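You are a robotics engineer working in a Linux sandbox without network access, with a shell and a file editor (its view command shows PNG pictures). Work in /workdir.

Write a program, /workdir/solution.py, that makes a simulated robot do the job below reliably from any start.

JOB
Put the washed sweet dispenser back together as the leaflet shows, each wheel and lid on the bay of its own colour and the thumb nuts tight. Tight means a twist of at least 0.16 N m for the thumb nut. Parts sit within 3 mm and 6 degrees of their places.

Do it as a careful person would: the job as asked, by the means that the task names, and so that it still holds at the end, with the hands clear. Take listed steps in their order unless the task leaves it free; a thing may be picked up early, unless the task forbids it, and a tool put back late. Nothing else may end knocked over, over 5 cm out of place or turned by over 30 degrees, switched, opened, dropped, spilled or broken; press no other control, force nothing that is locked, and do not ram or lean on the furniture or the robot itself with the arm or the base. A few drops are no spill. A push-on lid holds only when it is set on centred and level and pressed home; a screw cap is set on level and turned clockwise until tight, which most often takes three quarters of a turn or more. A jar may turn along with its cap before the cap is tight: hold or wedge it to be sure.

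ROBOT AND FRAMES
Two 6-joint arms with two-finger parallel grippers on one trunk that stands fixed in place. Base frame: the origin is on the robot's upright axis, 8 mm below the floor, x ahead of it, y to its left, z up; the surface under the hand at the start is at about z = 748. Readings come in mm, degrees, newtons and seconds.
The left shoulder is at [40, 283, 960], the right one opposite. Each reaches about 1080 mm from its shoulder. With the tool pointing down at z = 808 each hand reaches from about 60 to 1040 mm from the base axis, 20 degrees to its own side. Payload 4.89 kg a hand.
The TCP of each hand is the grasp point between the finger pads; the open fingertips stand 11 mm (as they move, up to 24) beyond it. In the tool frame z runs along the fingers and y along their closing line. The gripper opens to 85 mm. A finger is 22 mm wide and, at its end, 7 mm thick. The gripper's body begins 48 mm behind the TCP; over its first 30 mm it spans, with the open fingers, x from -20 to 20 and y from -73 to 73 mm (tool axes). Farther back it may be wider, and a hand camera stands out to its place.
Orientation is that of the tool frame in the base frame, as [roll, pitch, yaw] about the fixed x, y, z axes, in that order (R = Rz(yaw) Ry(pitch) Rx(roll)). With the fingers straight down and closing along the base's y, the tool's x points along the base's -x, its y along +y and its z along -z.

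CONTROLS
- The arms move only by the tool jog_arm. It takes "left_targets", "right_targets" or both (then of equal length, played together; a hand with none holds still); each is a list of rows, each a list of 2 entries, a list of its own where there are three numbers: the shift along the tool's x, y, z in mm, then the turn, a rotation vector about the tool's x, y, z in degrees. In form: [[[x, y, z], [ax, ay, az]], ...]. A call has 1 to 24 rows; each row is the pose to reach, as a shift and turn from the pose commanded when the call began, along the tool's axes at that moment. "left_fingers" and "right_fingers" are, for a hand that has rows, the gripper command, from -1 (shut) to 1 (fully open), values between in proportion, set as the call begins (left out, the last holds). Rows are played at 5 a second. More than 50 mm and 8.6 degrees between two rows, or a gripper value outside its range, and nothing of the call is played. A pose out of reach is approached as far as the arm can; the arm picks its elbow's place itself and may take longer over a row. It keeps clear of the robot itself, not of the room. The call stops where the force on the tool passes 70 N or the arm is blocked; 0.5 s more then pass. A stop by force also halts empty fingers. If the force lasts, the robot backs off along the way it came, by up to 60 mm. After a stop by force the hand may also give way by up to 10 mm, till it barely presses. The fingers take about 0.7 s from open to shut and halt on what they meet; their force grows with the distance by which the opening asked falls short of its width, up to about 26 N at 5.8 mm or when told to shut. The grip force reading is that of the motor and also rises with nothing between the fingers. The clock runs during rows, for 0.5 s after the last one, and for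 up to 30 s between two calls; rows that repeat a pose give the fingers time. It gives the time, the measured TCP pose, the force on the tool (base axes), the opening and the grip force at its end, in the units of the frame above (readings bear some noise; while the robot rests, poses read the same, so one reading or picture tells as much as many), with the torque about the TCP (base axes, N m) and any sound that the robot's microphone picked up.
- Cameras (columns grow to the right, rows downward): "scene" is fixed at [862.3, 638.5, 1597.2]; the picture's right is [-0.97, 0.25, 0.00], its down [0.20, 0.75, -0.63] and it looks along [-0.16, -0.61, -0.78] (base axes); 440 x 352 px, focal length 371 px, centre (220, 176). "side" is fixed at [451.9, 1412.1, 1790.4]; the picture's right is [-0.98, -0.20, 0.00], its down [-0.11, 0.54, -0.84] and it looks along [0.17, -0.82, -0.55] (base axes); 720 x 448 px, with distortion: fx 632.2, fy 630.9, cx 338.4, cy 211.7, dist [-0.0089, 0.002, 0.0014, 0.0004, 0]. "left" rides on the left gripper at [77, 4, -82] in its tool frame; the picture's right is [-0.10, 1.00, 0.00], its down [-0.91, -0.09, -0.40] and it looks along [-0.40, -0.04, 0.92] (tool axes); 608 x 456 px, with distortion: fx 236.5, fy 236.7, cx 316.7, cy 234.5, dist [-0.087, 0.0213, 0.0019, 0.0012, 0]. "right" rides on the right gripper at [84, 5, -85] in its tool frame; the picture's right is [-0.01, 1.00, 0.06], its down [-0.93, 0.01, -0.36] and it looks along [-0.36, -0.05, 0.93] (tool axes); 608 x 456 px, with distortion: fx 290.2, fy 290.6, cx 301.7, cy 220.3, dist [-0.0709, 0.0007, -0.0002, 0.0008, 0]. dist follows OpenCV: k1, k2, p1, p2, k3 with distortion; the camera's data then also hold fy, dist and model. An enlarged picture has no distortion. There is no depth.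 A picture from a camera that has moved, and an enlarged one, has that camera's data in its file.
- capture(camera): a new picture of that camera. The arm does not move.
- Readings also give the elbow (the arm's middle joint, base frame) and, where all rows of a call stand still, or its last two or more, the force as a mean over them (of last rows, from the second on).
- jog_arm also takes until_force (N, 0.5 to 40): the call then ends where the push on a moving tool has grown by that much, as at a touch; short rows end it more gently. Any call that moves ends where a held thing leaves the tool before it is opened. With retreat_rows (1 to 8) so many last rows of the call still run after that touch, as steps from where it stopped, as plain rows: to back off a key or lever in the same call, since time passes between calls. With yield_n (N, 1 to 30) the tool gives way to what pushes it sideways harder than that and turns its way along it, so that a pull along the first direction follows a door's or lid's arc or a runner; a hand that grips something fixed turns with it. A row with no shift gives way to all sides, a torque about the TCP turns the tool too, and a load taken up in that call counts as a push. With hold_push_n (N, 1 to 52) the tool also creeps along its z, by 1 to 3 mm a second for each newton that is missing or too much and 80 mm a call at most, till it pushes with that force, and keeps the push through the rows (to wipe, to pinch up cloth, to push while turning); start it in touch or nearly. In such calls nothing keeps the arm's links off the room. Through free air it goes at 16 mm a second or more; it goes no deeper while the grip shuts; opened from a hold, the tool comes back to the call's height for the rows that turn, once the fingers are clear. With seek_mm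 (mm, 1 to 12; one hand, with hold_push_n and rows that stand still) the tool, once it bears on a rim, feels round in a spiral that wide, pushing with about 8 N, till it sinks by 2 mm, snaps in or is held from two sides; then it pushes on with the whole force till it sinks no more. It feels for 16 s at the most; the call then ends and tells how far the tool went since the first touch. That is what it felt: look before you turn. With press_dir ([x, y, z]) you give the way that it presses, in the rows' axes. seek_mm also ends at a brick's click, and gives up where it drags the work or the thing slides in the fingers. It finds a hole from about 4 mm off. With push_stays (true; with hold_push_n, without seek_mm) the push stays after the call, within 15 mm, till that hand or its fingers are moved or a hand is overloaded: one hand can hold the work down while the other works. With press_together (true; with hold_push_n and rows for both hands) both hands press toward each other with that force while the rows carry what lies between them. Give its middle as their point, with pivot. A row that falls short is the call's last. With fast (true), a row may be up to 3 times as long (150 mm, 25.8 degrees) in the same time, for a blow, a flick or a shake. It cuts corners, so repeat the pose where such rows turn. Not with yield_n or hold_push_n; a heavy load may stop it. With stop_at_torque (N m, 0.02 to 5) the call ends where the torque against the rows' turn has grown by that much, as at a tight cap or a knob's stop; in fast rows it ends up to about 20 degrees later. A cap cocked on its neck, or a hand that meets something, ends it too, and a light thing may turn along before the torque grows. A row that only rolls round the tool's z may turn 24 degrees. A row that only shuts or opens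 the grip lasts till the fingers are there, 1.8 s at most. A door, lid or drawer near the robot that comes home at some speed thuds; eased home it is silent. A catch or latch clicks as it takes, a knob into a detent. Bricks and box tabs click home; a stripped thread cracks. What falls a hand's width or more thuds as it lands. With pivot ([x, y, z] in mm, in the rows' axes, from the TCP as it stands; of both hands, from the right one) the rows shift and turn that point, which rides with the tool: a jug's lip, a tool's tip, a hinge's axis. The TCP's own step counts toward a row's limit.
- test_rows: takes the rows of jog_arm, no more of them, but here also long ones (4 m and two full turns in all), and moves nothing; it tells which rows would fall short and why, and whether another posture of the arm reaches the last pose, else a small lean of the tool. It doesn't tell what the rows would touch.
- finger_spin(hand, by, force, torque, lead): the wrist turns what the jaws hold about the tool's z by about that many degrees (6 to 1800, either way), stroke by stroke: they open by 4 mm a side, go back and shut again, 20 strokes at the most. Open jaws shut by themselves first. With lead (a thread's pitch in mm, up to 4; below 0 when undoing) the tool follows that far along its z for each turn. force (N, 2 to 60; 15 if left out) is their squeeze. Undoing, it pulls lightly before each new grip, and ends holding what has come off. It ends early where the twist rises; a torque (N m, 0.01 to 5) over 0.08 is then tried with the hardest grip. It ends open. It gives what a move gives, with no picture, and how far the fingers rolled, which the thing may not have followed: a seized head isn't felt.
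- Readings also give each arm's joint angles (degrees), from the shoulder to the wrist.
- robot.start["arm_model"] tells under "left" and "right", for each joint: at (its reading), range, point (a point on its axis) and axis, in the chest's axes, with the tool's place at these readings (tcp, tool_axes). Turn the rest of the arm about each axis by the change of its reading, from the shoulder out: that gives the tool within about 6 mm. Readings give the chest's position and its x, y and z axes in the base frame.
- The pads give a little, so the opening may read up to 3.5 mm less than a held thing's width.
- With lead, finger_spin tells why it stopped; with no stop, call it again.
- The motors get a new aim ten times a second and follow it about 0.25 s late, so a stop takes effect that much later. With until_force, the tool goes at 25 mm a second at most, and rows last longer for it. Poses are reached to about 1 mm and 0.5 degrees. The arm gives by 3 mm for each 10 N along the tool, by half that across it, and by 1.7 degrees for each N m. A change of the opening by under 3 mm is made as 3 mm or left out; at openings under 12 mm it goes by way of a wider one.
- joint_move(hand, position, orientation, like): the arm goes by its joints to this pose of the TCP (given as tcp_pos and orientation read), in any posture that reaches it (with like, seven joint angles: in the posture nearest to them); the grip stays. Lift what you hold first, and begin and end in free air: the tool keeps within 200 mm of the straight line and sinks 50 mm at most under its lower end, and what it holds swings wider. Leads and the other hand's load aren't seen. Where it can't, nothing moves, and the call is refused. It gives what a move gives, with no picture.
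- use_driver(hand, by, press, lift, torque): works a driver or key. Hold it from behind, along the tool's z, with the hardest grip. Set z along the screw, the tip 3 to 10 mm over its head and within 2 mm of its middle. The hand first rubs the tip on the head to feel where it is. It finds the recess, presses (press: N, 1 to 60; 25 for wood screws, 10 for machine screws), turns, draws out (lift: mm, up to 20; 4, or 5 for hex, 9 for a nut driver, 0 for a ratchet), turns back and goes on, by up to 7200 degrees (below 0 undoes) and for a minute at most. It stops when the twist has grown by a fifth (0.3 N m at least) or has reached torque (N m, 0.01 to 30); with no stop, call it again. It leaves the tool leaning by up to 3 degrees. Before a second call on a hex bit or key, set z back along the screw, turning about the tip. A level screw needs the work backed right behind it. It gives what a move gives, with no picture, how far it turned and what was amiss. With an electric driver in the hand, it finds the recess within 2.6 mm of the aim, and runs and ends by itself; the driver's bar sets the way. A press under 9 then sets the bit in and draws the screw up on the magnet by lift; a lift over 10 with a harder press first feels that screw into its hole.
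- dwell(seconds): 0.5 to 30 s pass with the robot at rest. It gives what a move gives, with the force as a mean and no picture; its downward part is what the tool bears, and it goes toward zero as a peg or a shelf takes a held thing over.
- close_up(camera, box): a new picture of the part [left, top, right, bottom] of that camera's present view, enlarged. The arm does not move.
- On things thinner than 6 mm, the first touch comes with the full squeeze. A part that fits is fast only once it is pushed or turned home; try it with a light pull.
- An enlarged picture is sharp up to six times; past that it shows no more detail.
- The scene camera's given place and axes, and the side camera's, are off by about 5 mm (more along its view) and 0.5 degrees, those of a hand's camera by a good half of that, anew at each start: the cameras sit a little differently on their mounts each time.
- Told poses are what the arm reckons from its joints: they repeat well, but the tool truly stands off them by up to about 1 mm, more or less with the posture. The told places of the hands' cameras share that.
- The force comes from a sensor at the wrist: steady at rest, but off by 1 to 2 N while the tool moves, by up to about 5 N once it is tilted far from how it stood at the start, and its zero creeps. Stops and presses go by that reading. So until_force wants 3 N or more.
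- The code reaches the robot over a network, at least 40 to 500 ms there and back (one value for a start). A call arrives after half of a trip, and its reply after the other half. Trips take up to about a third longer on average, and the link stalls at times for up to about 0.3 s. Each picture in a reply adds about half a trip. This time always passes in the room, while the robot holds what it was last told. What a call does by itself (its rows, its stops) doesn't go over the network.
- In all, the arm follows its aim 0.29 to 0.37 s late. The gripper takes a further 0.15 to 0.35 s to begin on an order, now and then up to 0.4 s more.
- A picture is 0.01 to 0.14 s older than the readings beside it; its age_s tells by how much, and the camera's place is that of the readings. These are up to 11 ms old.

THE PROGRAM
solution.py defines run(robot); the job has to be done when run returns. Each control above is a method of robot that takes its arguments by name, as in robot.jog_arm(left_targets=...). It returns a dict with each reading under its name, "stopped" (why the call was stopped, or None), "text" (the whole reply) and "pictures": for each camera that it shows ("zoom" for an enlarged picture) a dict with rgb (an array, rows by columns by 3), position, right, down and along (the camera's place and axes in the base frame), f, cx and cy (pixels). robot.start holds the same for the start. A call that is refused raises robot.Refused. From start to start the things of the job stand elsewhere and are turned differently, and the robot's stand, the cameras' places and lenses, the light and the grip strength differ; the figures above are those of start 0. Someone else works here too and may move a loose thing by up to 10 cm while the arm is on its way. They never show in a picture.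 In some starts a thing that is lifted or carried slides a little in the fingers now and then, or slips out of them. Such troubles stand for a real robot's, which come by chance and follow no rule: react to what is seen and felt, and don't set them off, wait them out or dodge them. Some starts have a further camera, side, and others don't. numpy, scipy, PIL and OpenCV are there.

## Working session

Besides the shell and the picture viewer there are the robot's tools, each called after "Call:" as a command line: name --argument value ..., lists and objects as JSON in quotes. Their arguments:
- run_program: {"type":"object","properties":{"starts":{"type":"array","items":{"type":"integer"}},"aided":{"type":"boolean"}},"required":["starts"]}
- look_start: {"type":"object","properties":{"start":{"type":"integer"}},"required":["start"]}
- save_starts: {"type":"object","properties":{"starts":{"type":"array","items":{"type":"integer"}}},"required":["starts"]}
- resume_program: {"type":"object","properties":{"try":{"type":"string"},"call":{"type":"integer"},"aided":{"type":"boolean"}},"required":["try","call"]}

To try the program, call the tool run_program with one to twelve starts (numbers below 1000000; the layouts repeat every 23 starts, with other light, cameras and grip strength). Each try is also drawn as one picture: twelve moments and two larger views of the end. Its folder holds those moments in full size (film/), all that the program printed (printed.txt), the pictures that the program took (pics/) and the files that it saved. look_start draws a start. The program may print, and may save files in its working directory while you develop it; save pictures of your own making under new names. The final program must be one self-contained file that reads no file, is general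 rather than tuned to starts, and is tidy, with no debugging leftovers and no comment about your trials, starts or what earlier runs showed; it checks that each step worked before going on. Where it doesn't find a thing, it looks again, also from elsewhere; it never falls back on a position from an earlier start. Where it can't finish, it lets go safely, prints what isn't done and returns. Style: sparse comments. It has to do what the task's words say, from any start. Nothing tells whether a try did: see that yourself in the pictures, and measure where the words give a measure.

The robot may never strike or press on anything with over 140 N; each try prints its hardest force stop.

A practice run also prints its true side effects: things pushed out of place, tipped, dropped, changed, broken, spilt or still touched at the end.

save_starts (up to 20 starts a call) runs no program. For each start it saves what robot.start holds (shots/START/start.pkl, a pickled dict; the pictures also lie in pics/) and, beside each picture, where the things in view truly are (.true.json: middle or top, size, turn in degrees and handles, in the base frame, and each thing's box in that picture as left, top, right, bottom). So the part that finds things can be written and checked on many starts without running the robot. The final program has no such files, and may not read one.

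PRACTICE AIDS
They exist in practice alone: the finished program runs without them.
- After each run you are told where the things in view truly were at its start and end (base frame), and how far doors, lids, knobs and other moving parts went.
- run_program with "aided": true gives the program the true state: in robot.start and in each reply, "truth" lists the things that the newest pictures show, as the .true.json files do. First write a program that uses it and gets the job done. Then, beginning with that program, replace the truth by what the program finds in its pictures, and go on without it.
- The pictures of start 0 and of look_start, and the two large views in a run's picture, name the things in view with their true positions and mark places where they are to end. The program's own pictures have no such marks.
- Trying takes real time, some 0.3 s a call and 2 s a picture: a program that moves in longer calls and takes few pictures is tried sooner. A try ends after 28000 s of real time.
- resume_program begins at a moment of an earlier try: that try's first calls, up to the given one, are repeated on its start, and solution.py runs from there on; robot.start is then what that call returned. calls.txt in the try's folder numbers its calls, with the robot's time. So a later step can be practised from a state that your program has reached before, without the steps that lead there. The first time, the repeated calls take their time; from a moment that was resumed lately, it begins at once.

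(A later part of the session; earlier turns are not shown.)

```bash
cd /workdir && cat src/a_geometry.py src/b_views.py
```

```text
"""Reassembles the sweet dispenser: cups, spouts, wheels, hoppers, lids, thumb nuts.

Lengths are in mm and angles in degrees. A tool pose is (x, y, z, heading, tilt): heading is
the direction of the camera's side, and tilt leans the fingers that way about their closing line.
"""
import heapq
from contextlib import suppress
from dataclasses import dataclass, replace
from functools import cached_property, lru_cache
from itertools import combinations, permutations

import cv2
import numpy as np
from scipy.ndimage import map_coordinates
from scipy.optimize import least_squares, minimize
from scipy.spatial.transform import Rotation

UP, UPRIGHT = np.array([0.0, 0.0, 1.0]), Rotation.identity()
COLOURS = ("red", "yellow", "green")
STEPS = ("cup", "spout", "wheel", "hopper", "lid", "nut")

# The dispenser at scale 1. Its frame starts on the table under the middle ring: x to the back, y to the left.
PITCH = 90.2
PLATE_TOP, RING_TOP, RING_RADIUS = 8.9, 15.3, 26.9
BLOCK_FRONT, BLOCK_BACK, BLOCK_TOP, BLOCK_END = 39.3, 114.5, 88.1, 135.7
RAIL_FRONT, RAIL_TOP, RAIL_SIDE = 30.7, 80.2, 21.7
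ROD_X, ROD_RADIUS, ROD_TOP = 76.6, 4.1, 228.5

MAT_HALF = np.array([300.0, 360.0])
LEAFLET_HALF_WIDTH, LEAFLET_SLANT, LEAFLET_LEAN = 200.0, 283.0, 25.0
USUAL_TABLE_Z = 745.0
HAND_PICTURE = (608, 456)


@dataclass(frozen=True)
class Kind:
    radius: float
    height: float
    width: float  # between the pads
    pad_low: float  # the pads' lowest point, above the part's foot
    bite: float  # how high the fingertips may end in a stretched grip
    seat: tuple  # x, z and yaw of its foot on the dispenser
    mouth: float  # z at which its foot meets the ring, block or rod
    proof: float  # the edge support from which it counts as seen


KINDS = {
    "cup": Kind(23.9, 36.0, 47.4, 19.0, 29.0, (0.0, PLATE_TOP, 0), RING_TOP, 0.48),
    "spout": Kind(27.0, 33.8, 22.4, 7.0, 19.0, (14.9, 52.5, 0), BLOCK_TOP, 0.55),
    "wheel": Kind(31.2, 19.1, 61.4, 2.5, 10.0, (ROD_X, 88.7, 30), ROD_TOP, 0.67),
    "hopper": Kind(30.2, 90.3, 60.4, 65.0, 78.0, (ROD_X, 107.8, 0), ROD_TOP, 0.35),
    "lid": Kind(30.7, 24.3, 61.4, 7.5, 9.0, (ROD_X, 190.9, 0), ROD_TOP, 0.73),
    "nut": Kind(16.0, 17.1, 30.8, 2.5, 9.0, (ROD_X, 215.3, 0), ROD_TOP, 0.72),
}


class Trouble(Exception):
    """A step did not go as planned."""


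def wrap(angle, period=360.0):
    return (angle + period / 2) % period - period / 2


def unit(v):
    return v / np.maximum(np.linalg.norm(v, axis=-1, keepdims=True), 1e-9)


def level(heading):
    a = np.radians(heading)
    return np.stack([np.cos(a), np.sin(a), np.zeros_like(a)], -1)


def heading_of(v):
    return np.degrees(np.arctan2(v[..., 1], v[..., 0]))


def turned(yaw):
    ahead = level(np.asarray(yaw, float))
    return np.stack([ahead, np.cross(UP, ahead), np.broadcast_to(UP, ahead.shape)], -1)


def tip_of(lie):
    return np.degrees(np.arctan2(*lie.apply(UP)[::2]))


def grid(*axes):
    return np.stack(np.meshgrid(*axes, indexing="ij"), -1).reshape(-1, len(axes)).astype(float)


def tool_axes(pose):
    side, tilt = level(pose[..., 3]), np.radians(pose[..., 4:5])
    x = side * np.cos(tilt) + UP * np.sin(tilt)
    z = side * np.sin(tilt) - UP * np.cos(tilt)
    return np.stack([x, np.cross(z, x), z], -1)


def raised(pose, by):
    return pose + np.array([0, 0, by, 0, 0])


@dataclass
class Frame:
    origin: np.ndarray
    yaw: float
    scale: float = 1.0

    def at(self, local):
        return self.origin + self.scale * np.asarray(local, float) @ turned(self.yaw).T

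    def local(self, point):
        return (point - self.origin) @ turned(self.yaw) / self.scale


@dataclass(eq=False)
class Part:
    kind: str
    foot: np.ndarray
    yaw: float = 0.0
    colour: str = None
    score: float = 0.0
    bay: int = None
    lie: Rotation = UPRIGHT  # how it is tipped, before the yaw

    @property
    def axes(self):
        return turned(self.yaw) @ self.lie.as_matrix()

    @property
    def fallen(self):
        return self.axes[2, 2] < 0.7

    def middle(self, scale):
        return self.foot + KINDS[self.kind].height * scale / 2 * self.axes[:, 2]

    def moved(self, change, scale):
        """The part after a shift and a turn (a rotation vector) about its middle."""
        axes = Rotation.from_rotvec(change[3:], degrees=True).as_matrix() @ self.axes
        yaw = self.yaw + change[5]
        part = replace(self, yaw=yaw, lie=Rotation.from_matrix(turned(yaw).T @ axes))
        return replace(part, foot=self.foot + change[:3] + self.middle(scale) - part.middle(scale))


def bay_y(bay):
    return PITCH * (1 - bay)


# ---------------------------------------------------------------- pictures

class View:
    """A picture with its camera. slip is the camera's shift and turn against its told place."""

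    def __init__(self, picture, slip=np.zeros(6), hidden=None):
        self.picture, self.hidden = picture, hidden
        self.rgb, self.grains = picture.get("rgb"), {}
        told = np.stack([picture[k] for k in ("right", "down", "along")], 1).astype(float)
        self.origin = np.asarray(picture["position"], float) + told @ slip[:3]
        self.axes = told @ Rotation.from_rotvec(slip[3:], degrees=True).as_matrix()

    @cached_property
    def smooth(self):
        return cv2.GaussianBlur(self.rgb.astype(np.float32), (0, 0), 0.7)

    def grain(self, blur):
        """At each pixel a vector at twice the edge's angle, of a length near 1 on any sharp edge."""
        blur = round(2 * blur) / 2
        if blur not in self.grains and blur:
            self.grains[blur] = cv2.GaussianBlur(self.grain(0), (0, 0), blur)
        elif blur not in self.grains:
            du, dv = cv2.Sobel(self.smooth, -1, 1, 0), cv2.Sobel(self.smooth, -1, 0, 1)
            power = (du * du + dv * dv).sum(-1)
            shading = sum(cv2.GaussianBlur(slope, (0, 0), 2.5) ** 2 for slope in (du, dv)).sum(-1)
            weight = np.clip(2.2 - 2.8 * shading / (power + 1), 0, 1) / (power + 4 * np.median(power) + 100)
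            self.grains[blur] = np.stack([du * du - dv * dv, 2 * du * dv], -1).sum(2) * weight[..., None]
        return self.grains[blur]

    def project(self, points):
        p = self.picture
        local = (points - self.origin) @ self.axes
        depth = np.maximum(local[..., 2], 0.4 * np.linalg.norm(local, axis=-1) + 1e-6)
        x, y = local[..., 0] / depth, local[..., 1] / depth
        if p.get("dist") is not None:
            k1, k2, p1, p2, k3 = p["dist"]
            r2 = x * x + y * y
            gain = 1 + r2 * (k1 + r2 * (k2 + r2 * k3))
            x, y = (x * gain + 2 * p1 * x * y + p2 * (r2 + 2 * x * x),
                    y * gain + 2 * p2 * x * y + p1 * (r2 + 2 * y * y))
        return np.stack([p["f"] * x + p["cx"], p.get("fy", p["f"]) * y + p["cy"]], -1)

    def shows(self, uv, margin=1):
        rows, cols = self.rgb.shape[:2]
        u, v = uv[..., 0], uv[..., 1]
        seen = (u >= margin) & (v >= margin) & (u < cols - 1 - margin) & (v < rows - 1 - margin)
        if self.hidden is not None:
            seen &= self.hidden[v.astype(int).clip(0, rows - 1), u.astype(int).clip(0, cols - 1)] == 0
        return seen

    def sample(self, points):
        """Colours at a 2-D array of points, and where they are in view."""
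        uv = self.project(points).astype(np.float32)
        rgb = cv2.remap(self.rgb, uv[..., 0], uv[..., 1], cv2.INTER_LINEAR, borderMode=cv2.BORDER_REPLICATE)
        return rgb.astype(np.float32), self.shows(uv)

    def hide(self, corners):
        """Marks what a convex body covers."""
        if ((corners - self.origin) @ self.axes[:, 2] > 0).all():
            hull = cv2.convexHull(self.project(corners).round().astype(np.int32))
            cv2.fillConvexPoly(self.hidden, hull, 1)
            cv2.polylines(self.hidden, [hull], True, 1, 4)

    def pixel_size(self, point):
        return np.linalg.norm(point - self.origin) / self.picture["f"]


def floor_points(frame, xs, ys, z=0.0):
    return frame.at(grid(xs, ys, [z])).reshape(len(xs), len(ys), 3)


def colourness(rgb):
    """How red, yellow and green each pixel is, from 0 to 1."""
    r, g, b = np.moveaxis(rgb, -1, 0)
    total = r + g + b + 50
    maps = (r - np.maximum(1.4 * g, b), np.minimum(r, 1.25 * g) - b - 2 * np.maximum(g - r, 0),
            1.5 * (g - np.maximum(r, b)))
    return [np.clip(5 * m / total, 0, 1) for m in maps]


def band(reach, step, inner, outer):
    axis = np.arange(-round(reach / step), round(reach / step) + 1) * step
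    r = np.hypot(*np.meshgrid(axis, axis))
    mask = ((r >= inner) & (r < outer)).astype(np.float32)
    return mask / mask.sum()


def peaks(score, reach, floor):
    crest = cv2.dilate(score, np.ones((2 * reach + 1, 2 * reach + 1), np.uint8))
    found = np.argwhere((score >= crest) & (score > floor))
    return sorted(map(tuple, found), key=lambda ij: -score[ij])


# ---------------------------------------------------------------- the room

def find_rings(view, table_z):
    """The best row of three coloured rings: its score, the dispenser's frame, the bays' colours."""
    xs, ys = np.arange(250, 1150, 2.0), np.arange(-850, 850, 2.0)
    rgb, seen = view.sample(floor_points(Frame(table_z * UP, 0.0), xs, ys, RING_TOP))
    kernel = band(40, 2, 19, 27) - 1.5 * band(40, 2, 0, 14) - band(40, 2, 31, 36)
    maps = [np.pad(np.sqrt(cv2.dilate(cv2.filter2D(m * seen, -1, kernel), None).clip(0)), 60)
            for m in colourness(rgb)]
    yaw, pitch = grid(np.arange(0, 360, 1.0), np.arange(76, 100, 1.5)).T
    di, dj = np.round(level(yaw + 90)[:, :2].T * pitch / 2).astype(int)
    best = (0.0, None, None)
    for middle in range(3):
        left, right = (middle + 2) % 3, (middle + 1) % 3
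        for i, j in peaks(maps[middle], 4, 0.2)[:40]:
            score = maps[middle][i, j] * maps[left][i + di, j + dj] * maps[right][i - di, j - dj]
            k = np.argmax(score - 1e-4 * abs(pitch - 87))
            if score[k] <= best[0]:
                continue
            frame = Frame(np.array([xs[i - 60], ys[j - 60], table_z]), yaw[k], pitch[k] / PITCH)
            best = (score[k], frame, [COLOURS[c] for c in (left, middle, right)])
    return best


def blueness(rgb):
    return (rgb[..., 2] - rgb[..., 0]) / (rgb.sum(-1) + 60)


def face_front(views, base, colours):
    """Turns the frame round unless the bare mat lies before the rings and the block behind them."""
    lead = 0.0
    for view in views:
        sides = [view.sample(floor_points(base, side * np.arange(50, 105, 5.0), np.arange(-120, 121, 5.0)))
                 for side in (-1, 1)]
        if all(seen.mean() > 0.6 for _, seen in sides):
            front, back = (np.percentile(blueness(rgb)[seen], 70) for rgb, seen in sides)
            lead += front - back
    if lead < 0:
        return replace(base, yaw=base.yaw + 180), colours[::-1]
    return base, colours


def best_placing(score, xs, ys, stencil, yaws, window):
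    """Slides and turns stencil(x, y) over a map; gives the best x, y and yaw."""
    step = xs[1] - xs[0]
    axis = np.arange(-round(480 / step), round(480 / step) + 1) * step
    offsets = grid(axis, axis, [0]).reshape(len(axis), len(axis), 3)
    allowed = window(*np.meshgrid(xs, ys, indexing="ij"))
    best = (-np.inf,)
    for yaw in yaws:
        local = offsets @ turned(yaw)
        kernel = stencil(local[..., 0], local[..., 1]).astype(np.float32)
        fit = cv2.filter2D(score, -1, kernel / abs(kernel).sum(), borderType=cv2.BORDER_CONSTANT)
        i, j = np.unravel_index(np.argmax(np.where(allowed, fit, -np.inf)), fit.shape)
        best = max(best, (fit[i, j], xs[i], ys[j], yaw))
    return best[1:]


def bare_mat(views, base, points):
    """How much each point looks like the mat, from 0 to 1, in the view where it does most; -1 where none shows it."""
    probes = floor_points(base, np.arange(-130, 260, 8.0), np.arange(-290, 291, 8.0))
    bare = np.full(points.shape[:2], -1, np.float32)
    for view in views:
        rgb, seen = view.sample(probes)
        if seen.sum() > 150:
            rgb = rgb[seen]
            usual = np.median(rgb[blueness(rgb) >= np.percentile(blueness(rgb), 55)], 0) + 10
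            rgb, seen = view.sample(points)
            ratio = (cv2.blur(rgb, (3, 3)) + 10) / usual
            cast = (1 - ratio.min(-1) / ratio.max(-1)) / max(1 - usual[0] / usual[2], 0.01)
            likeness = np.clip(1 - cast, 0, 1) * (ratio.min(-1) > 0.5)
            bare = np.maximum(bare, np.where(seen, likeness, -1))
    return bare


def find_mat(views, base):
    """Its back edge is left out, since the leaflet hides it."""
    frame = replace(base, scale=1.0)
    xs, ys = np.arange(-450, 700, 6.0), np.arange(-620, 620, 6.0)
    bare = bare_mat(views, base, floor_points(frame, xs, ys))

    def border(x, y):
        out = np.maximum(-x - MAT_HALF[0], abs(y) - MAT_HALF[1])
        return -np.sign(out) * (abs(out) < 40) * (x < 200)

    x, y, yaw = best_placing((bare.clip(0.5, 0.9) - 0.7) * (bare >= 0), xs, ys, border, np.arange(-40, 40.1, 1.0),
                             lambda x, y: np.hypot(x - 110, y) < 170)
    return Frame(frame.at([x, y, 0]), base.yaw + yaw)


def find_leaflet(views, mat):
    """The middle of the leaflet's foot, where the mat ends and white paper begins."""
    xs, ys = np.arange(-20, 380, 3.0), np.arange(-380, 380, 3.0)
    points = floor_points(mat, xs, ys)
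    votes, count = np.zeros(points.shape[:2], np.float32), np.zeros(points.shape[:2], np.float32)
    for view in views:
        rgb, seen = view.sample(points)
        if mat.local(view.origin)[0] < 330 and seen.mean() > 0.1:
            red = rgb[..., 0]
            votes += seen * np.clip(red / max(np.percentile(red[seen], 97), 110), 0.45, 0.8)
            count += seen

    def foot(x, y):
        return np.sign(x) * (abs(x) < 15) * (abs(y) < LEAFLET_HALF_WIDTH)

    score = np.where(count > 0, votes / np.maximum(count, 1) - 0.55, 0).astype(np.float32)
    x, y, yaw = best_placing(score, xs, ys, foot, np.arange(-24, 24.1, 1.0), lambda x, y: (x > 70) & (x < 300) & (abs(y) < 160))
    leaflet = Frame(mat.at([x, y, 0]), mat.yaw + yaw)

    across, lean = np.arange(-400, 400, 4.0), np.radians(LEAFLET_LEAN)
    slant, side = np.meshgrid(np.arange(10, LEAFLET_SLANT - 20, 6.0), across, indexing="ij")
    board = leaflet.at(np.stack([slant * np.sin(lean), side, slant * np.cos(lean)], -1))
    rise = np.zeros(len(across))
    for view in views:
        rgb, seen = view.sample(board)
        if leaflet.local(view.origin) @ [-np.cos(lean), 0, np.sin(lean)] > 120 and seen.mean() > 0.1:
            paper = rgb[..., 0] / max(np.percentile(rgb[..., 0][seen], 95), 110)
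            rise[3:-3] += ((paper[:, 6:] - paper[:, :-6]).clip(-0.3, 0.3) * (seen[:, 6:] & seen[:, :-6])).mean(0)
    widths = (across[None] - across[:, None]) / (2 * LEAFLET_HALF_WIDTH)
    fit = np.where((widths > 0.9) & (widths < 1.3), rise[:, None] - rise[None], -np.inf)
    right, left = np.unravel_index(np.argmax(fit), fit.shape)
    return Frame(leaflet.at([0, (across[left] + across[right]) / 2, 0]), leaflet.yaw, widths[right, left])


def find_clutter(views, mat, parts):
    """Boxes in the mat's frame round what stands on the next table, and round what no view showed of it."""
    xs, ys = np.arange(-298, 300, 4.0), np.arange(MAT_HALF[1] + 10, 600, 4.0)
    points = floor_points(mat, xs, ys)
    bare = np.zeros(points.shape[:2], bool)
    for view in views:
        rgb, seen = view.sample(points)
        if seen.mean() > 0.05:
            ratio = (rgb + 10) / (np.median(rgb[seen], 0) + 10)
            bare |= seen & (ratio.min(-1) > 0.85 * ratio.max(-1)) & (ratio.min(-1) > 0.5)
    for part in parts:
        bare |= np.linalg.norm(points - part.foot, axis=-1) < KINDS[part.kind].radius + 8
    taken = cv2.morphologyEx(np.uint8(~bare), cv2.MORPH_OPEN, np.ones((3, 3), np.uint8), borderValue=0)
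    taken[:, -1] = 1
    return [((strip[0] - 6, ys[np.argmax(cells.any(0))] - 12, 0), (strip[-1] + 6, 1500, 70))
            for strip, cells in zip(np.split(xs, 25), np.split(taken, 25))]
```

```bash
cd /workdir && cat src/c_space.py src/d_arm.py
```

```text
# ---------------------------------------------------------------- arm and room models

UPPER_ARM, FOREARM, WRIST_OFFSET, WRIST_LINK, TOOL_LENGTH = 425.0, 392.0, 134.0, 100.0, 242.0
PAD_SLACK = 5.0  # the pads may come this much nearer to things than the rest of the hand
TIGHT, ROOMY, FAR = 6.0, 14.0, 40.0


def fingertip(width):
    """How far the pads reach beyond the TCP."""
    return float(np.interp(width, [0, 20, 30, 47, 60, 73, 85], [24.5, 24.6, 24.2, 22.3, 19.7, 16.0, 11.0]))


def beads(start, end, radius, count, xs=(0.0,)):
    line = np.linspace(start, end, count)
    return np.concatenate([np.c_[line + [x, 0, 0], np.full(count, radius)] for x in xs])


class ArmModel:
    """Kinematics of one arm, and its shape as spheres (x, y, z, radius)."""

    def __init__(self, side, shoulder, camera_middle):
        self.sign = 1.0 if side == "right" else -1.0
        self.shoulder = shoulder
        ring = np.c_[28 * level(np.arange(0, 360, 30.0))[:, :2], np.full(12, -105.0), np.full(12, 11.0)]
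        self.body = np.concatenate([
            ring, beads([0, 0, -138], [0, 0, -262], 42, 6),
            beads([0, -16, -58], [0, 16, -58], 10, 4, (-10, 10)), beads([0, -31, -82], [0, 31, -82], 12, 5, (-9, 9)),
            beads([-51, -9, -88], [-51, 9, -88], 7, 3), beads([-46, 0, -98], [-46, 0, -112], 16, 2),
            beads([45, 0, -121], [65, 0, -112], 10, 3), beads(camera_middle - [0, 9, 0], camera_middle + [0, 9, 0], 19, 3)])

    @staticmethod
    def fingers(width, opening, slack=PAD_SLACK):
        """Spheres in the tool frame for fingers that move between width and opening."""
        tip, half = fingertip(width), opening / 2
        knuckle = fingertip(opening) - 50
        finger = np.concatenate([
            beads([0, half + 3.5, tip - 3.5], [0, half + 3.5, tip - 34], 3.5 - slack, 5, (-7.5, 0, 7.5)),
            beads([0, half + 7, tip - 13], [0, half + 7, tip - 44], 7 - slack, 5),
            beads([0, half + 20, knuckle], [0, 52 + opening / 7, knuckle - 48], 9, 6, (-6, 6)),
            beads([0, half + 8, knuckle + 3], [0, 14, -80], 7, 5, (-12, 12))])
        return np.concatenate([finger, finger * [1, -1, 1, 1]])

    def hand(self, width, opening):
        return np.concatenate([self.body, self.fingers(width, opening)])

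    def solve(self, poses):
        """For each pose: its leeway to the joints' limits, the swing, elbow and roll angles, the links' spheres."""
        axes = tool_axes(poses)
        x, z = axes[..., 0], axes[..., 2]
        wrist = poses[:, :3] - TOOL_LENGTH * z - self.shoulder
        span = np.hypot(wrist[:, 0], wrist[:, 1])
        swing = heading_of(wrist) - self.sign * np.degrees(np.arcsin(np.minimum(WRIST_OFFSET / span, 1)))
        out = level(swing)
        inward = self.sign * np.cross(UP, out)
        link = unit(self.sign * np.cross(z, inward))
        knuckle = wrist - WRIST_LINK * link
        far, high = (knuckle * out).sum(1), knuckle[:, 2]
        cosine = (far ** 2 + high ** 2 - UPPER_ARM ** 2 - FOREARM ** 2) / (2 * UPPER_ARM * FOREARM)
        bend = np.arccos(cosine.clip(-1, 1))
        lift = np.arctan2(far, high) - np.arctan2(FOREARM * np.sin(bend), UPPER_ARM + FOREARM * np.cos(bend))
        roll = np.degrees(np.arctan2((np.cross(x, link) * z).sum(1), -(link * x).sum(1)))
        elbow = UPPER_ARM * (out * np.sin(lift)[:, None] + UP * np.cos(lift)[:, None])
        bend, lift = np.degrees(bend), np.degrees(lift)
        stretch = UPPER_ARM + FOREARM - np.hypot(far, high)
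        leeway = 4 * np.min([stretch, 147 - bend, 173 - abs(roll), lift + 34, 100 - abs(swing), far - 150,
                             92 - 100 * abs((z * inward).sum(1))], 0)
        near = knuckle - 127 * inward
        segments = [(138 * inward + 0.3 * elbow, 138 * inward + elbow, 62, 7), (elbow + 140 * inward, elbow + 25 * inward, 62, 3),
                    (elbow + 7 * inward, near + 0.06 * (near - elbow), 46, 14), (near - 20 * inward, knuckle, 46, 6),
                    (knuckle - 10 * link, wrist + 10 * link, 46, 5)]
        spheres = [np.c_[a + (b - a) * t + self.shoulder, np.full(len(poses), radius)]
                   for a, b, radius, count in segments for t in np.linspace(0, 1, count)]
        return leeway, swing, bend, roll, np.stack(spheres, 1)

    def unwound(self, pose):
        """The pose with the heading that the wrist reaches without passing its stop."""
        swing = self.solve(pose[None])[1][0]
        return np.r_[pose[:3], swing + (pose[3] - swing) % 360, pose[4]]

    def winding(self, point, headings):
        swing = self.solve(np.r_[point, 0, 0][None])[1][0]
        return swing + (headings - swing) % 360

    @staticmethod
    def placed(poses, spheres):
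        centres = poses[:, None, :3] + spheres[:, :3] @ tool_axes(poses).transpose(0, 2, 1)
        return np.concatenate([centres, np.broadcast_to(spheres[:, 3:], centres.shape[:2] + (1,))], -1)


class Obstacles:
    """A floor, shapes given by their distance functions, and the other arm's spheres."""

    def __init__(self, floor):
        self.floor, self.shapes, self.balls = floor, [], None

    def post(self, top, radius):
        def distance(points):
            x, y, z = np.moveaxis(points - np.float32(top), -1, 0)
            return np.sqrt(np.maximum(np.sqrt(x * x + y * y) - float(radius), 0) ** 2 + np.maximum(z, 0) ** 2)

        self.shapes.append(distance)

    def box(self, frame, low, high, lie=UPRIGHT):
        axes = np.float32(turned(frame.yaw) @ lie.as_matrix())
        low, high = frame.scale * np.array(low), frame.scale * np.array(high)
        middle, half = np.float32(frame.origin + axes @ (low + high) / 2), np.float32((high - low) / 2)

        def distance(points):
            out = np.maximum(abs((points - middle) @ axes) - half, 0)
            return np.sqrt(np.einsum("...i,...i", out, out))

        self.shapes.append(distance)

    def gaps(self, spheres):
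        """Clearance of each set of spheres (rows) from each obstacle (columns), up to FAR."""
        spheres = spheres.astype(np.float32)
        centres, radii = spheres[..., :3], spheres[..., 3]
        middles = centres.mean(1)
        bounds = (np.linalg.norm(centres - middles[:, None], axis=-1) + radii).max(1)
        gaps = np.full((len(spheres), len(self.shapes) + 2), FAR)
        gaps[:, 0] = (centres[..., 2] - self.floor - radii).min(1)
        for column, distance in enumerate(self.shapes, 2):
            near = distance(middles) < bounds + FAR
            if near.any():
                away = distance(centres[near])
                gaps[near, column] = (away - radii[near] - 9 * (away == 0)).min(1)
        big = spheres[:, spheres[0, :, 3] > 15]
        if self.balls is not None and big.size:
            apart = np.linalg.norm(big[:, :, None, :3] - self.balls[:, :3].astype(np.float32), axis=-1)
            gaps[:, 1] = (apart - big[:, :, None, 3] - self.balls[:, 3]).min((1, 2))
        return gaps


def survey_poses(model, obstacles, poses, hand):
    """Clearances of poses from the floor, each obstacle, the arm itself and the end of its reach; the elbow and roll angles."""
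    leeway, _, bend, roll, links = model.solve(poses)
    gaps = np.full((len(poses), len(obstacles.shapes) + 4), -99.0)
    ok = leeway > -20
    if ok.any():
        held, links = model.placed(poses[ok], hand), links[ok]
        big = held[:, (hand[:, 3] > 15) & (hand[:, 2] > -150)]
        own = np.linalg.norm(big[:, :, None, :3] - links[:, None, :24, :3], axis=-1) - big[:, :, None, 3] - links[:, None, :24, 3]
        gaps[ok] = np.c_[np.minimum(obstacles.gaps(links), obstacles.gaps(held)), own.min((1, 2)) - 15, leeway[ok]]
    return gaps, bend, roll


def pose_costs(model, obstacles, poses, hand, rise=0.0, least=TIGHT):
    """How awkward each pose is, with a straight rise above it; inf where it can't be taken."""
    cost = np.zeros(len(poses))
    for height in {0.0, rise}:
        alive = np.isfinite(cost)
        if alive.any():
            gaps, bend, roll = survey_poses(model, obstacles, raised(poses[alive], height), hand)
            more = ((np.maximum(least + 12 - gaps, 0) ** 2).sum(1) / 40 + np.maximum(32 - bend, 0) ** 2 / 90
                    + np.maximum(abs(roll) - 150, 0) / 20)
            cost[alive] += np.where(gaps.min(1) >= least, more, np.inf)
    return cost


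def pose_gap(a, b):
    """Roughly how far the hand's parts travel between two poses."""
    d = a - b
    return np.linalg.norm(d[..., :3], axis=-1) + 2.5 * np.hypot(d[..., 3], d[..., 4])


class Router:
    """Finds a free way between two poses, as legs: each a row of poses with their clearances."""

    def __init__(self, model, obstacles, hand, start, goal):
        self.model, self.obstacles, self.hand = model, obstacles, hand
        self.ends = [model.unwound(start), model.unwound(goal)]
        self.end_gaps = survey_poses(model, obstacles, np.array(self.ends), hand)[0]

    def probe(self, a, b):
        """The leg from a to b, and how many of its poses are free; near its ends the way may be as narrow as they are."""
        poses = np.linspace(a, b, int(pose_gap(a, b) / 8) + 2)
        gaps = survey_poses(self.model, self.obstacles, poses, self.hand)[0]
        needed = np.minimum(*(gap + 0.12 * pose_gap(poses, end)[:, None] for end, gap in zip(self.ends, self.end_gaps)))
        free = (gaps >= np.minimum(needed, ROOMY) - 1).all(1)
        return (poses, gaps[:, 1:].min(1)), np.argmin(np.r_[free, False])

    def shortest(self, stops):
        nodes = np.array(self.ends + stops)
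        lengths = pose_gap(nodes[:, None], nodes[None]) + 15
        queue, done = [(0.0, 0.0, 0, 0)], {}
        while queue and 1 not in done:
            _, so_far, node, before = heapq.heappop(queue)
            if node not in done:
                leg, free = self.probe(nodes[before], nodes[node])
                if free == len(leg[0]):
                    done[node] = done[before] + [leg] if node else []
                    for other in set(range(len(nodes))) - set(done):
                        total = so_far + lengths[node, other]
                        heapq.heappush(queue, (total + lengths[other, 1], total, other, node))
        return done.get(1)

    def explore(self, rng, allowed):
        """Stops along a way, from two random trees that grow toward each other."""
        start, goal = self.ends
        trees = [[[start]], [[goal]]]
        heights = min(start[2], goal[2]), max(start[2], goal[2], self.obstacles.floor + 300) + 40
        for turn in range(500):
            spread = np.array([60, 60, 0, 20, 5]) * (1 + turn / 200)
            target = start + np.clip(rng.uniform(-0.3, 1.3), 0, 1) * (goal - start) + spread * rng.normal(size=5)
            target[2], target[4] = rng.uniform(*heights), target[4] * min(rng.uniform(0, 2), 1)
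            for second, tree in enumerate(trees[::(-1) ** turn] if allowed(target) or turn > 250 else ()):
                branch = min(tree, key=lambda branch: pose_gap(branch[-1], target))
                (poses, _), free = self.probe(branch[-1], target)
                if free < min(5, len(poses)):
                    break
                target = poses[-1 if free == len(poses) else free - 3]
                tree.append(branch + [target])
                if second and free == len(poses):
                    way = np.array(trees[0][-1] + trees[1][-1][-2::-1])
                    return list(way[1:-1]) + list((way[1:] + way[:-1]) / 2)
        return []

    def route(self, rng, allowed):
        if (self.end_gaps[1, 1:] < 0).any():
            raise Trouble("there is no room for the arm")
        stops = [raised(end, up) + back * np.r_[unit(self.model.shoulder[:2] - end[:2]), 0, 0, 0] for end in self.ends
                 for up, back in ((50, 0), (120, 0), (220, 0), (70, 50), (160, 90), (260, 160))]
        stops += [np.r_[stop[:4], 15 * np.sign(stop[4])] for stop in stops if abs(stop[4]) > 28 and stop[2] > self.obstacles.floor + 200]
        stops = list(filter(allowed, stops))
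        legs = self.shortest(stops)
        for _ in range(2):
            legs = legs or self.shortest(stops + self.explore(rng, allowed))
        if not legs:
            raise Trouble("there is no free way for the arm")
        return legs


# ---------------------------------------------------------------- moving an arm

class Arm:
    def __init__(self, robot, side):
        self.robot, self.side = robot, side
        self.read(robot.start)
        picture = robot.start["pictures"][side]
        self.lens = {key: value for key, value in picture.items() if key != "rgb"}
        self.mount = {key: self.axes.T @ picture[key] for key in ("right", "down", "along")}
        self.eye = self.axes.T @ (picture["position"] - self.position)
        shoulder = robot.start["chest position"] + np.array(robot.start["arm_model"][side]["point"][0])
        self.model = ArmModel(side, shoulder, self.eye - 13.5 * self.mount["along"])
        self.slip, self.base = np.zeros(6), None
        self.grasp, self.held_width, self.clear_z = None, 0.0, USUAL_TABLE_Z + 345

    def read(self, reply):
        self.position, angles, self.force, self.torque, self.width = (
            np.array(reply[f"{self.side}_{name}"], float)[()]
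            for name in ("tcp_pos", "orientation", "contact_force", "wrist_torque", "width"))
        self.axes = Rotation.from_euler("xyz", angles, degrees=True).as_matrix()
        tilt = np.degrees(np.arctan2(self.axes[2, 0], -self.axes[2, 2]))
        self.pose = np.r_[self.position, heading_of(self.axes[:, 1]) + 90, tilt]
        self.stopped = reply.get("stopped") or ""
        if "left the tool" in self.stopped:
            self.grasp = None

    def hold(self, part):
        """Notes where the part sits in the tool frame."""
        self.grasp = replace(part, foot=(part.foot - self.position) @ self.axes, yaw=0.0,
                             lie=Rotation.from_matrix(self.axes.T @ part.axes))
        self.held_width = self.width

    def held(self):
        axes = self.axes @ self.grasp.axes
        yaw = heading_of(axes[:, 0])
        return replace(self.grasp, foot=self.position + self.axes @ self.grasp.foot, yaw=yaw,
                       lie=Rotation.from_matrix(turned(yaw).T @ axes))

    def shape(self):
        hand = self.model.hand(self.width, self.width)
        if self.grasp is None:
            return hand
        load = outline_points(self.grasp, self.base.scale)
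        return np.concatenate([hand, np.c_[load, np.zeros(len(load))]])

    def spheres(self):
        pose = self.pose[None]
        return np.concatenate([self.model.solve(pose)[4][0], self.model.placed(pose, self.shape())[0]])

    def play(self, poses, opening=None, **options):
        """Runs through the poses; true if nothing stopped the arm."""
        if opening is not None:
            options[f"{self.side}_fingers"] = float(np.clip(opening / 42.5 - 1, -1, 1))
        for first in range(0, len(poses), 24):
            batch = np.array(poses[first:first + 24])
            shifts = (batch[:, :3] - self.position) @ self.axes
            turns = Rotation.from_matrix(self.axes.T @ tool_axes(batch)).as_rotvec(degrees=True)
            options[f"{self.side}_targets"] = np.stack([shifts, turns], 1).round(3).tolist()
            self.read(self.robot.jog_arm(**options))
            if self.stopped:
                return False
        return True

    def line(self, *goals, step=20.0, rest=0, **options):
        rows = [np.r_[self.position, goals[0][3] + wrap(self.pose[3] - goals[0][3]), self.pose[4]]]
        for goal in goals:
            way = goal - rows[-1]
            count = int(max(np.linalg.norm(way[:3]) / step, np.hypot(*way[3:]) / min(7.0, step / 3))) + 1
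            rows.extend(np.linspace(rows[-1], goal, count + 1)[1:])
        return self.play(rows[1:] + rows[-1:] * rest, **options)

    def rise(self):
        """Goes straight up to the height at which the last journey ended."""
        if self.clear_z - self.position[2] > 3:
            self.line(raised(self.pose, self.clear_z - self.position[2]), step=15)

    def settle(self, goal, within=0.3):
        for _ in range(3):
            if np.linalg.norm(self.position - goal[:3]) > within or np.hypot(*wrap(self.pose[3:] - goal[3:])) > within:
                self.line(goal, step=10.0, rest=2)

    def follow(self, legs, opening=None):
        """Travels a planned way, slowly at its corners and near things."""
        rows = []
        for poses, gaps in legs:
            length = max(np.linalg.norm((poses[-1] - poses[0])[:3]), 6 * np.hypot(*(poses[-1] - poses[0])[3:]), 1.0)
            done = 0.0
            while done < length:
                ahead = gaps[int(done / length * (len(gaps) - 1)):][:6]
                done += min(32.0, 10 + max(ahead.min(), 0), 20 + 0.6 * done, 14 + 0.5 * (length - done))
                rows.append(poses[0] + (poses[-1] - poses[0]) * min(done / length, 1))
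            rows.append(poses[-1])
        if not self.play(rows + rows[-1:], opening):
            raise Trouble(f"the {self.side} arm was stopped: {self.stopped}")

    def fingers(self, opening):
        self.play([self.pose] * 4, opening)
        for _ in range(4):
            before = self.width
            if abs(before - opening) < 2:
                break
            self.play([self.pose])
            if abs(self.width - before) < 0.5:
                break

    def view(self):
        """What the hand's camera would see from here."""
        axes = {key: self.axes @ axis for key, axis in self.mount.items()}
        return View(dict(self.lens, position=self.position + self.axes @ self.eye, **axes), self.slip)

    def zoom(self, point, radius):
        """An enlarged picture of the ball round a point."""
        view = self.view()
        half = self.lens["f"] * radius / ((point - view.origin) @ view.axes[:, 2])
        size = np.minimum(np.array([4 / 3, 1]) * max(half, 38), np.array(HAND_PICTURE) / 2)
        middle = np.clip(view.project(point), size, HAND_PICTURE - size)
        box = np.r_[middle - size, middle + size].round().astype(int).tolist()
        view = View(self.robot.close_up(camera=self.side, box=box)["pictures"]["zoom"], self.slip)
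        view.hidden = np.zeros(view.rgb.shape[:2], np.uint8)
        for *centre, size in self.model.placed(self.pose[None], self.model.fingers(self.width, self.width, 0))[0]:
            pixel = view.project(np.array(centre)).round().astype(int).tolist()
            cv2.circle(view.hidden, pixel, int(1.2 * (size + 1) / view.pixel_size(centre)), 1, -1)
        return view

    def aimed(self, point, distance, stances):
        """Poses at the given headings and tilts from which the camera sees the point past the fingers."""
        poses = np.c_[np.zeros((len(stances), 3)), stances]
        sight = unit(self.mount["along"] - 0.16 * self.mount["down"])
        axes = tool_axes(poses)
        poses[:, :3] = point - axes @ (self.eye + distance * sight)
        return poses, axes @ sight
```

```bash
cd /workdir && cat src/e_fit.py src/f_parts.py
```

```text
# ---------------------------------------------------------------- fitting outlines to edges

TINTS = {"red": (1, -0.5, -0.5), "yellow": (0.5, 0.5, -1), "green": (-0.5, 1, -0.5)}


def circle(centre, radius, count):
    """Edge samples: points, and directions along the edge with the inside on their left."""
    out = level(np.arange(count) * 360.0 / count)
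    return np.stack([centre + radius * out, np.cross(UP, out)])


def polygon(corners, step, closed=True):
    corners = np.array(corners, float)
    sides = []
    for a, b in list(zip(corners, np.roll(corners, -1, 0)))[:None if closed else -1]:
        count = max(2, int(np.linalg.norm(b - a) / step))
        points = a + (b - a) * (0.08 + 0.84 * (np.arange(count)[:, None] + 0.5) / count)
        sides.append(np.stack([points, np.broadcast_to(unit(b - a), points.shape)]))
    return np.concatenate(sides, 1)


def in_picture(view, points, along):
    """Pixels of edge samples, and the normals that point to their outside."""
    uv = view.project(points)
    run = unit(view.project(points + 0.5 * along) - uv)
    return uv, np.stack([-run[..., 1], run[..., 0]], -1)


def nearest_edges(view, uv, normal, reach, tint=None):
    """The strongest step within reach of each pixel; with a tint, the step out of that colour."""
    offsets = np.arange(-reach - 1.5, reach + 1.6, 0.5)
    run = np.stack([normal[:, 1], -normal[:, 0]], -1)
    profile = 0
    for aside in (-1.0, 0.0, 1.0):
        spots = ((uv + aside * run)[:, None] + offsets[:, None] * normal[:, None]).astype(np.float32)
        profile = profile + cv2.remap(view.smooth, spots[..., 0], spots[..., 1], cv2.INTER_LINEAR) / 3
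    steps = profile[:, :-4] - profile[:, 4:]
    strength = np.linalg.norm(steps, axis=-1)
    if tint is not None:
        strength = np.where(tint.any(1)[:, None], np.einsum("nsc,nc->ns", steps, tint), strength)
    rows = np.arange(len(uv))
    best = np.argmax((strength * (1 - 0.5 * (offsets[2:-2] / (reach + 1)) ** 2))[:, 1:-1], 1) + 1
    before, peak, after = (strength[rows, best + k] for k in (-1, 0, 1))
    shift = offsets[best + 2] + 0.25 * ((after - before) / np.maximum(2 * peak - before - after, 1e-6)).clip(-2, 2)
    found = (peak > 2.5 + 0.02 * profile.mean((1, 2))) & (peak > 0.97 * np.maximum(before, after))
    return uv + shift[:, None] * normal, found & view.shows(uv, reach + 2)


def fit_edges(views, outline, start, spread, reaches):
    """Adjusts parameters till outline(x), for each view (pixels, normals, tints), lies on edges.

    Gives them with the share of the samples in view that found their edge.
    """
    x = np.array(start, float)
    for reach in reaches:
        drawn = outline(x)
        matches = [nearest_edges(view, *line[:2], reach, line[2]) for view, line in zip(views, drawn)]

        def misses(trial):
            return np.concatenate([((now[0] - edge) * line[1]).sum(1)[found]
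                                   for now, line, (edge, found) in zip(outline(trial), drawn, matches)] + [(trial - start) / spread])

        result = least_squares(misses, x, loss="cauchy", f_scale=max(0.4, reach / 4), x_scale=spread, max_nfev=12)
        x = result.x
    shown = sum(view.shows(line[0], reach + 2).sum() for view, line in zip(views, drawn))
    return x, (abs(result.fun[:-len(x)]) < 1.0).sum() / max(shown, 0.5 * sum(len(line[0]) for line in drawn))


def dispenser_edges(eye, colours, whole):
    """Edge samples and their tints, as seen from eye in the dispenser's frame."""
    edges, tints = [], []

    def add(samples, tint=(0, 0, 0)):
        edges.append(samples)
        tints.extend([tint] * samples.shape[1])

    for bay, colour in enumerate(colours):
        y = bay_y(bay)
        ring = circle(np.array([0, y, RING_TOP]), RING_RADIUS, 48)
        wall_shows = (unit(eye - ring[0]) * np.cross(ring[1], UP)).sum(1) > 0.08
        add(ring[:, ~wall_shows], TINTS[colour])
        if whole:
            aside = ROD_RADIUS * unit(np.cross(UP, eye - [ROD_X, y, 0]))
            for side in (-1, 1):
                add(polygon(np.array([[ROD_X, y, BLOCK_TOP], [ROD_X, y, ROD_TOP - 8]]) + side * aside, 8, False))
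    if whole:
        add(polygon([[x, y, BLOCK_TOP] for x, y in ((BLOCK_FRONT, -BLOCK_END), (BLOCK_BACK, -BLOCK_END),
                                                    (BLOCK_BACK, BLOCK_END), (BLOCK_FRONT, BLOCK_END))], 9))
    return np.concatenate(edges, 1), np.array(tints, float)


def calibrate(views, base, colours):
    """The dispenser's frame and the hand camera's slip that explain all views together."""
    x, share = np.r_[base.origin, base.yaw, base.scale, np.zeros(6)], 0.0
    spread = np.array([30, 30, 30, 10, 0.1, 3, 3, 3, 0.4, 0.4, 0.4])
    for whole, reaches in ((False, (22, 14, 8, 4)), (True, (4, 3, 2))):
        models = [dispenser_edges(Frame(x[:3], x[3], x[4]).local(view.origin), colours, whole) for view in views]

        def outline(trial):
            frame = Frame(trial[:3], trial[3], trial[4])
            return [(*in_picture(View(view.picture, trial[5:]), frame.at(points), along @ turned(frame.yaw).T), tints)
                    for view, ((points, along), tints) in zip(views, models)]

        x, share = fit_edges(views, outline, x, spread, reaches)
    return Frame(x[:3], x[3], x[4]), x[5:], share


# ---------------------------------------------------------------- seeing the parts

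# Sections (radius, z) of the round parts; the nut's rim has twelve flats.
SECTIONS = {
    "cup": [(0, 0), (21, 0), (23.85, 36), (20.6, 36), (18.3, 4), (0, 4)],
    "wheel": [(8.2, 0), (30.7, 0), (30.7, 19.1), (8.2, 19.1), (5, 14.3), (5, 4.8)],
    "hopper": [(8.2, 0), (30.2, 0), (30.2, 90.3), (28, 90.3), (26.8, 5.3), (5, 5.3)],
    "lid": [(8.2, 0), (25, 0), (26.3, 7.3), (30.7, 7.3), (30.7, 16.9), (14.8, 24.3), (5, 24.3), (5, 5)],
    "nut": [(6, 0), (9.6, 0), (9.6, 5.3), (15.4, 5.3), (15.4, 17.1), (4.4, 17.1), (4.4, 2)],
}
POCKET_CIRCLE, POCKET_RADIUS = 18.55, 6.7
# The spout is two prisms along y: (outline in x and z, half width).
SPOUT = [([(21.5, 0), (24.5, 0), (24.5, 33.8), (21.5, 33.8)], 16.35),
         ([(-13, 0), (21.5, 0), (21.5, 31.7), (1.9, 31.7), (-13, 18.9)], 10.9)]
SPOUT_PLATE = 21.5
SPOUT_BITES = [(-2.0, 19.0, 22.4, 0), (5.75, 11.0, 37.5, 90)]  # across and along: x, z, width, heading
FACES = {"wheel": (27.5, 19), "lid": (23, 20.5), "nut": (10, 17), "spout": (7, 28), "cup": (22, 36), "hopper": (18, 5)}
ON_TABLE = np.eye(6)[[0, 1, 5]]
# How else a part can rest: turned about its own axis, then tipped about y.
RESTS = {"cup": [(0, 85.5), (0, 180)], "wheel": [(0, 90)], "spout": [(0, 90), (0, -90), (99, 90), (-99, 90), (0, 186), (0, 221)]}
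LIES = {kind: [UPRIGHT, *Rotation.from_euler("zy", RESTS.get(kind, [(0, 90), (0, 180)]), degrees=True)] for kind in STEPS}


def sides(outline):
    return zip(outline, outline[1:] + outline[:1])


def within(outline, x, z):
    crossings = [((z0 > z) != (z1 > z)) & (x < x0 + (x1 - x0) * (z - z0) / (z1 - z0))
                 for (x0, z0), (x1, z1) in sides(outline) if z0 != z1]
    return np.logical_xor.reduce(crossings)


def inside(kind, points):
    x, y, z = np.moveaxis(points, -1, 0)
    if kind == "spout":
        return np.any([(abs(y) < half) & within(outline, x, z) for outline, half in SPOUT], 0)
    return within(SECTIONS[kind], np.hypot(x, y) + 0.05, z)


@lru_cache(maxsize=None)
def creases(kind, step):
    """Samples of a part's sharp edges, in its own frame."""
    def rim(centre, radius):
        if kind == "nut" and radius > 10:
            return polygon(centre + radius / np.cos(np.radians(15)) * level(np.arange(15, 360, 30.0)), step)
        return circle(centre, radius, max(8, int(6 * radius / step)))

    if kind == "spout":
        edges = [polygon([(x, y, z) for x, z in outline], step) for outline, half in SPOUT for y in (-half, half)]
        edges += [polygon([(x, -half, z), (x, half, z)], step, False) for outline, half in SPOUT for x, z in outline]
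    else:
        edges = [rim(z * UP, radius) for radius, z in SECTIONS[kind] if radius]
    if kind == "wheel":
        edges += [rim(POCKET_CIRCLE * out + z * UP, POCKET_RADIUS)
                  for out in level(np.arange(0, 360, 120.0)) for z in (0, KINDS[kind].height)]
    return np.concatenate(edges, 1)


def outline_points(part, scale):
    return part.foot + scale * creases(part.kind, 12.0)[0] @ part.axes.T


def spread(part, scale):
    return np.linalg.norm((outline_points(part, scale) - part.middle(scale))[:, :2], axis=1).max()


def resting(part, spot, scale):
    """The part, turned as it is, on the table with its middle over a spot."""
    under = np.r_[part.middle(scale)[:2], outline_points(part, scale)[:, 2].min()]
    return replace(part, foot=part.foot + spot - under)


def looks_alike(part):
    """The turn after which a part looks the same."""
    return 360 if abs(part.axes[2, 2]) < 0.5 else {"spout": 360, "wheel": 120, "nut": 30}.get(part.kind, 1e-6)


def proof(part):
    return KINDS[part.kind].proof * (0.7 if part.fallen else 1)


def spun(part, turn, scale):
    return part.moved(np.r_[0, 0, 0, 0, 0, turn], scale)


def part_edges(part, eye, scale, step):
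    """Samples of the edges that show from eye, in the part's own frame."""
    eye = (eye - part.foot) @ part.axes / scale
    edges = [creases(part.kind, step)]
    for (r0, z0), (r1, z1) in sides(SECTIONS.get(part.kind, [])):
        if z1 > z0 and part.kind != "nut":
            grazing = (r0 + (r1 - r0) * (eye[2] - z0) / (z1 - z0)) / (np.hypot(*eye[:2]) + 1e-6)
            if abs(grazing) < 0.9:
                edges += [polygon([r0 * out + z0 * UP, r1 * out + z1 * UP], step, False)
                          for out in level(heading_of(eye) + np.degrees(np.arccos(grazing)) * np.array([-1, 1]))]
    points, along = edges = np.concatenate(edges, 1)
    sight = unit(eye - points)
    shown = abs((sight * along).sum(1)) < 0.97
    if part.kind != "hopper":
        shown &= ~inside(part.kind, points + np.r_[0.6, 1.5:66:1.5][:, None, None] * sight).any(0)
    return scale * edges[:, shown]


def edge_support(view, part, scale, shifts=np.zeros((1, 3)), blur=0.0):
    """How well the picture's edges follow those of the part at each shift, from 0 to 1."""
    points, along = part_edges(part, view.origin, scale, 2.0 if blur < 1 else 5.0) @ part.axes.T
    _, normal = in_picture(view, part.foot + points, along)
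    uv = view.project((part.foot + shifts)[:, None] + points)
    shown = view.shows(uv)
    col, row = np.moveaxis(np.where(shown[..., None], uv + 0.5, 0).astype(int), -1, 0)
    found = view.grain(max(blur / view.pixel_size(part.middle(scale)), 0.5))[row, col]
    a, b = normal.T
    match = (found[..., 0] * (a * a - b * b) + found[..., 1] * 2 * a * b) * shown
    return match.sum(-1) / np.maximum(shown.sum(-1), 0.75 * len(points))


def fit_part(view, part, scale, freedoms=ON_TABLE, reach=2.0):
    """The part moved along freedoms (rows of a shift and a turn) till its outline lies on edges."""
    edges = part_edges(part, view.origin, scale, 2.0)

    def outline(x):
        trial = part.moved(x @ freedoms, scale)
        points, along = edges @ trial.axes.T
        return [(*in_picture(view, trial.foot + points, along), None)]

    pixel = view.pixel_size(part.middle(scale))
    reaches = [max(round(share * reach / pixel), 2) for share in (1, 0.6, 0.3)]
    x, _ = fit_edges([view], outline, np.zeros(len(freedoms)), np.full(len(freedoms), 5.0), reaches)
    fitted = part.moved(x @ freedoms, scale)
    return replace(fitted, score=edge_support(view, fitted, scale)[0])


def face_colours(view, part, scale, shifts=np.zeros((1, 3))):
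    """How red, yellow, green, dark and glaring the part's face is at each shift."""
    radius, z = FACES[part.kind]
    face = scale * circle(z * UP, radius, 8)[0] @ part.axes.T
    rgb, seen = view.sample((part.foot + shifts)[:, None] + face)
    dark = rgb.max(-1) < 0.85 * np.median(view.rgb[::8, ::8, 2])
    return (np.stack([*colourness(rgb), dark, rgb[..., 0] > 235], -1) * seen[..., None]).sum(1) / np.maximum(seen.sum(1), 1)[:, None]


def colour_suits(kind, colours):
    strongest = colours[:, :3].max(1)
    return {"spout": (colours[:, 3] > 0.6) & (strongest < 0.3), "nut": colours[:, 1] + colours[:, 4] > 0.3,
            "wheel": strongest > 0.25, "lid": strongest > 0.25}.get(kind, strongest < 0.4)


def settle_on(view, part, scale, reach, turns=None):
    """The best place and yaw for the part within reach of where it is taken to be."""
    shifts = grid(*[np.arange(-reach, reach + 0.1, 1.5)] * 2, [0])
    trials = [spun(part, turn, scale) for turn in turns or np.arange(0, looks_alike(part), 5 if part.fallen else 10)]
    support = np.array([edge_support(view, trial, scale, shifts, 1.0) for trial in trials])
    turn, shift = np.unravel_index(np.argmax(support), support.shape)
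    return fit_part(view, replace(trials[turn], foot=trials[turn].foot + shifts[shift]), scale, reach=1.5)


def sightings(view, kind, lie, scale, spots, count=6):
    """The likeliest parts of a kind that the picture shows at some of the spots."""
    spots = spots[view.shows(view.project(spots))]
    support = np.zeros(len(spots))
    cells = (spots[:, :2] // 120) @ [1, 1000]
    for cell in np.unique(cells):
        members = np.flatnonzero(cells == cell)
        centre = spots[members].mean(0)
        model = resting(Part(kind, centre, lie=lie), centre, scale)
        for turn in np.arange(0, looks_alike(model), 8 if model.fallen else 20):
            part = spun(model, turn, scale)
            here = members[colour_suits(kind, face_colours(view, part, scale, spots[members] - centre))]
            if len(here):
                support[here] = np.maximum(support[here], edge_support(view, part, scale, spots[here] - centre, 1.5))
    found = []
    while len(found) < count and support.max(initial=0) > 0.07:
        spot = spots[np.argmax(support)]
        support[np.linalg.norm(spots - spot, axis=1) < 25] = 0
        part = settle_on(view, resting(Part(kind, spot, lie=lie), spot, scale), scale, 3.0)
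        if kind in ("wheel", "lid"):
            part.colour = COLOURS[np.argmax(face_colours(view, part, scale)[0, :3])]
        found.append(part)
    return found


def distinct(found, scale):
    """The sightings that are proven and don't overlap a better one; the top of a lid looks like a nut."""
    kept = []
    for part in sorted(found, key=lambda part: (part.kind == "nut", proof(part) - part.score)):
        if part.score > proof(part) and not any(overlap(part, other, scale) for other in kept):
            kept.append(part)
    return kept


def unexplained(view, parts, scale):
    """The sightings that don't borrow their edges from a better one."""
    kept = []
    for part in parts:
        if edge_support(view, part, scale)[0] > 0.85 * proof(part):
            kept.append(part)
            if part.kind != "hopper":
                view.hide(outline_points(part, scale))
    return kept


def same(part, other):
    return part.kind == other.kind and part.fallen == other.fallen and np.linalg.norm(part.foot - other.foot) < 6


def overlap(part, other, scale):
    apart = np.linalg.norm((part.middle(scale) - other.middle(scale))[:2])
    return apart < 0.6 * scale * (KINDS[part.kind].radius + KINDS[other.kind].radius)


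def find_in_hand(view, part, scale, axes):
    """The held part after any slide along the pads and turn between them."""
    x, y, z = axes.T
    slides = grid(*[np.arange(-12, 12.1, 1.0)] * 2)
    turns = np.arange(-24, 24.1, 3.0)
    trials = [part.moved(np.r_[0, 0, 0, turn * y], scale) for turn in turns]
    support = np.array([edge_support(view, trial, scale, slides @ [x, z], 0.7) for trial in trials])
    support *= 1 - 0.012 * np.hypot(np.linalg.norm(slides, axis=1), turns[:, None] / 2)
    turn, slide = np.unravel_index(np.argmax(support), support.shape)
    freedoms = np.array([np.r_[x, 0, 0, 0], np.r_[z, 0, 0, 0], np.r_[0, 0, 0, y], np.r_[0.3 * y, 0, 0, 0]])
    unmoved = fit_part(view, part, scale, freedoms, 1.5)
    slid = fit_part(view, replace(trials[turn], foot=trials[turn].foot + slides[slide] @ [x, z]), scale, freedoms, 1.5)
    best = slid if slid.score > 1.1 * unmoved.score else unmoved
    return replace(best, foot=best.foot - ((best.foot - part.foot) @ y) * y)
```

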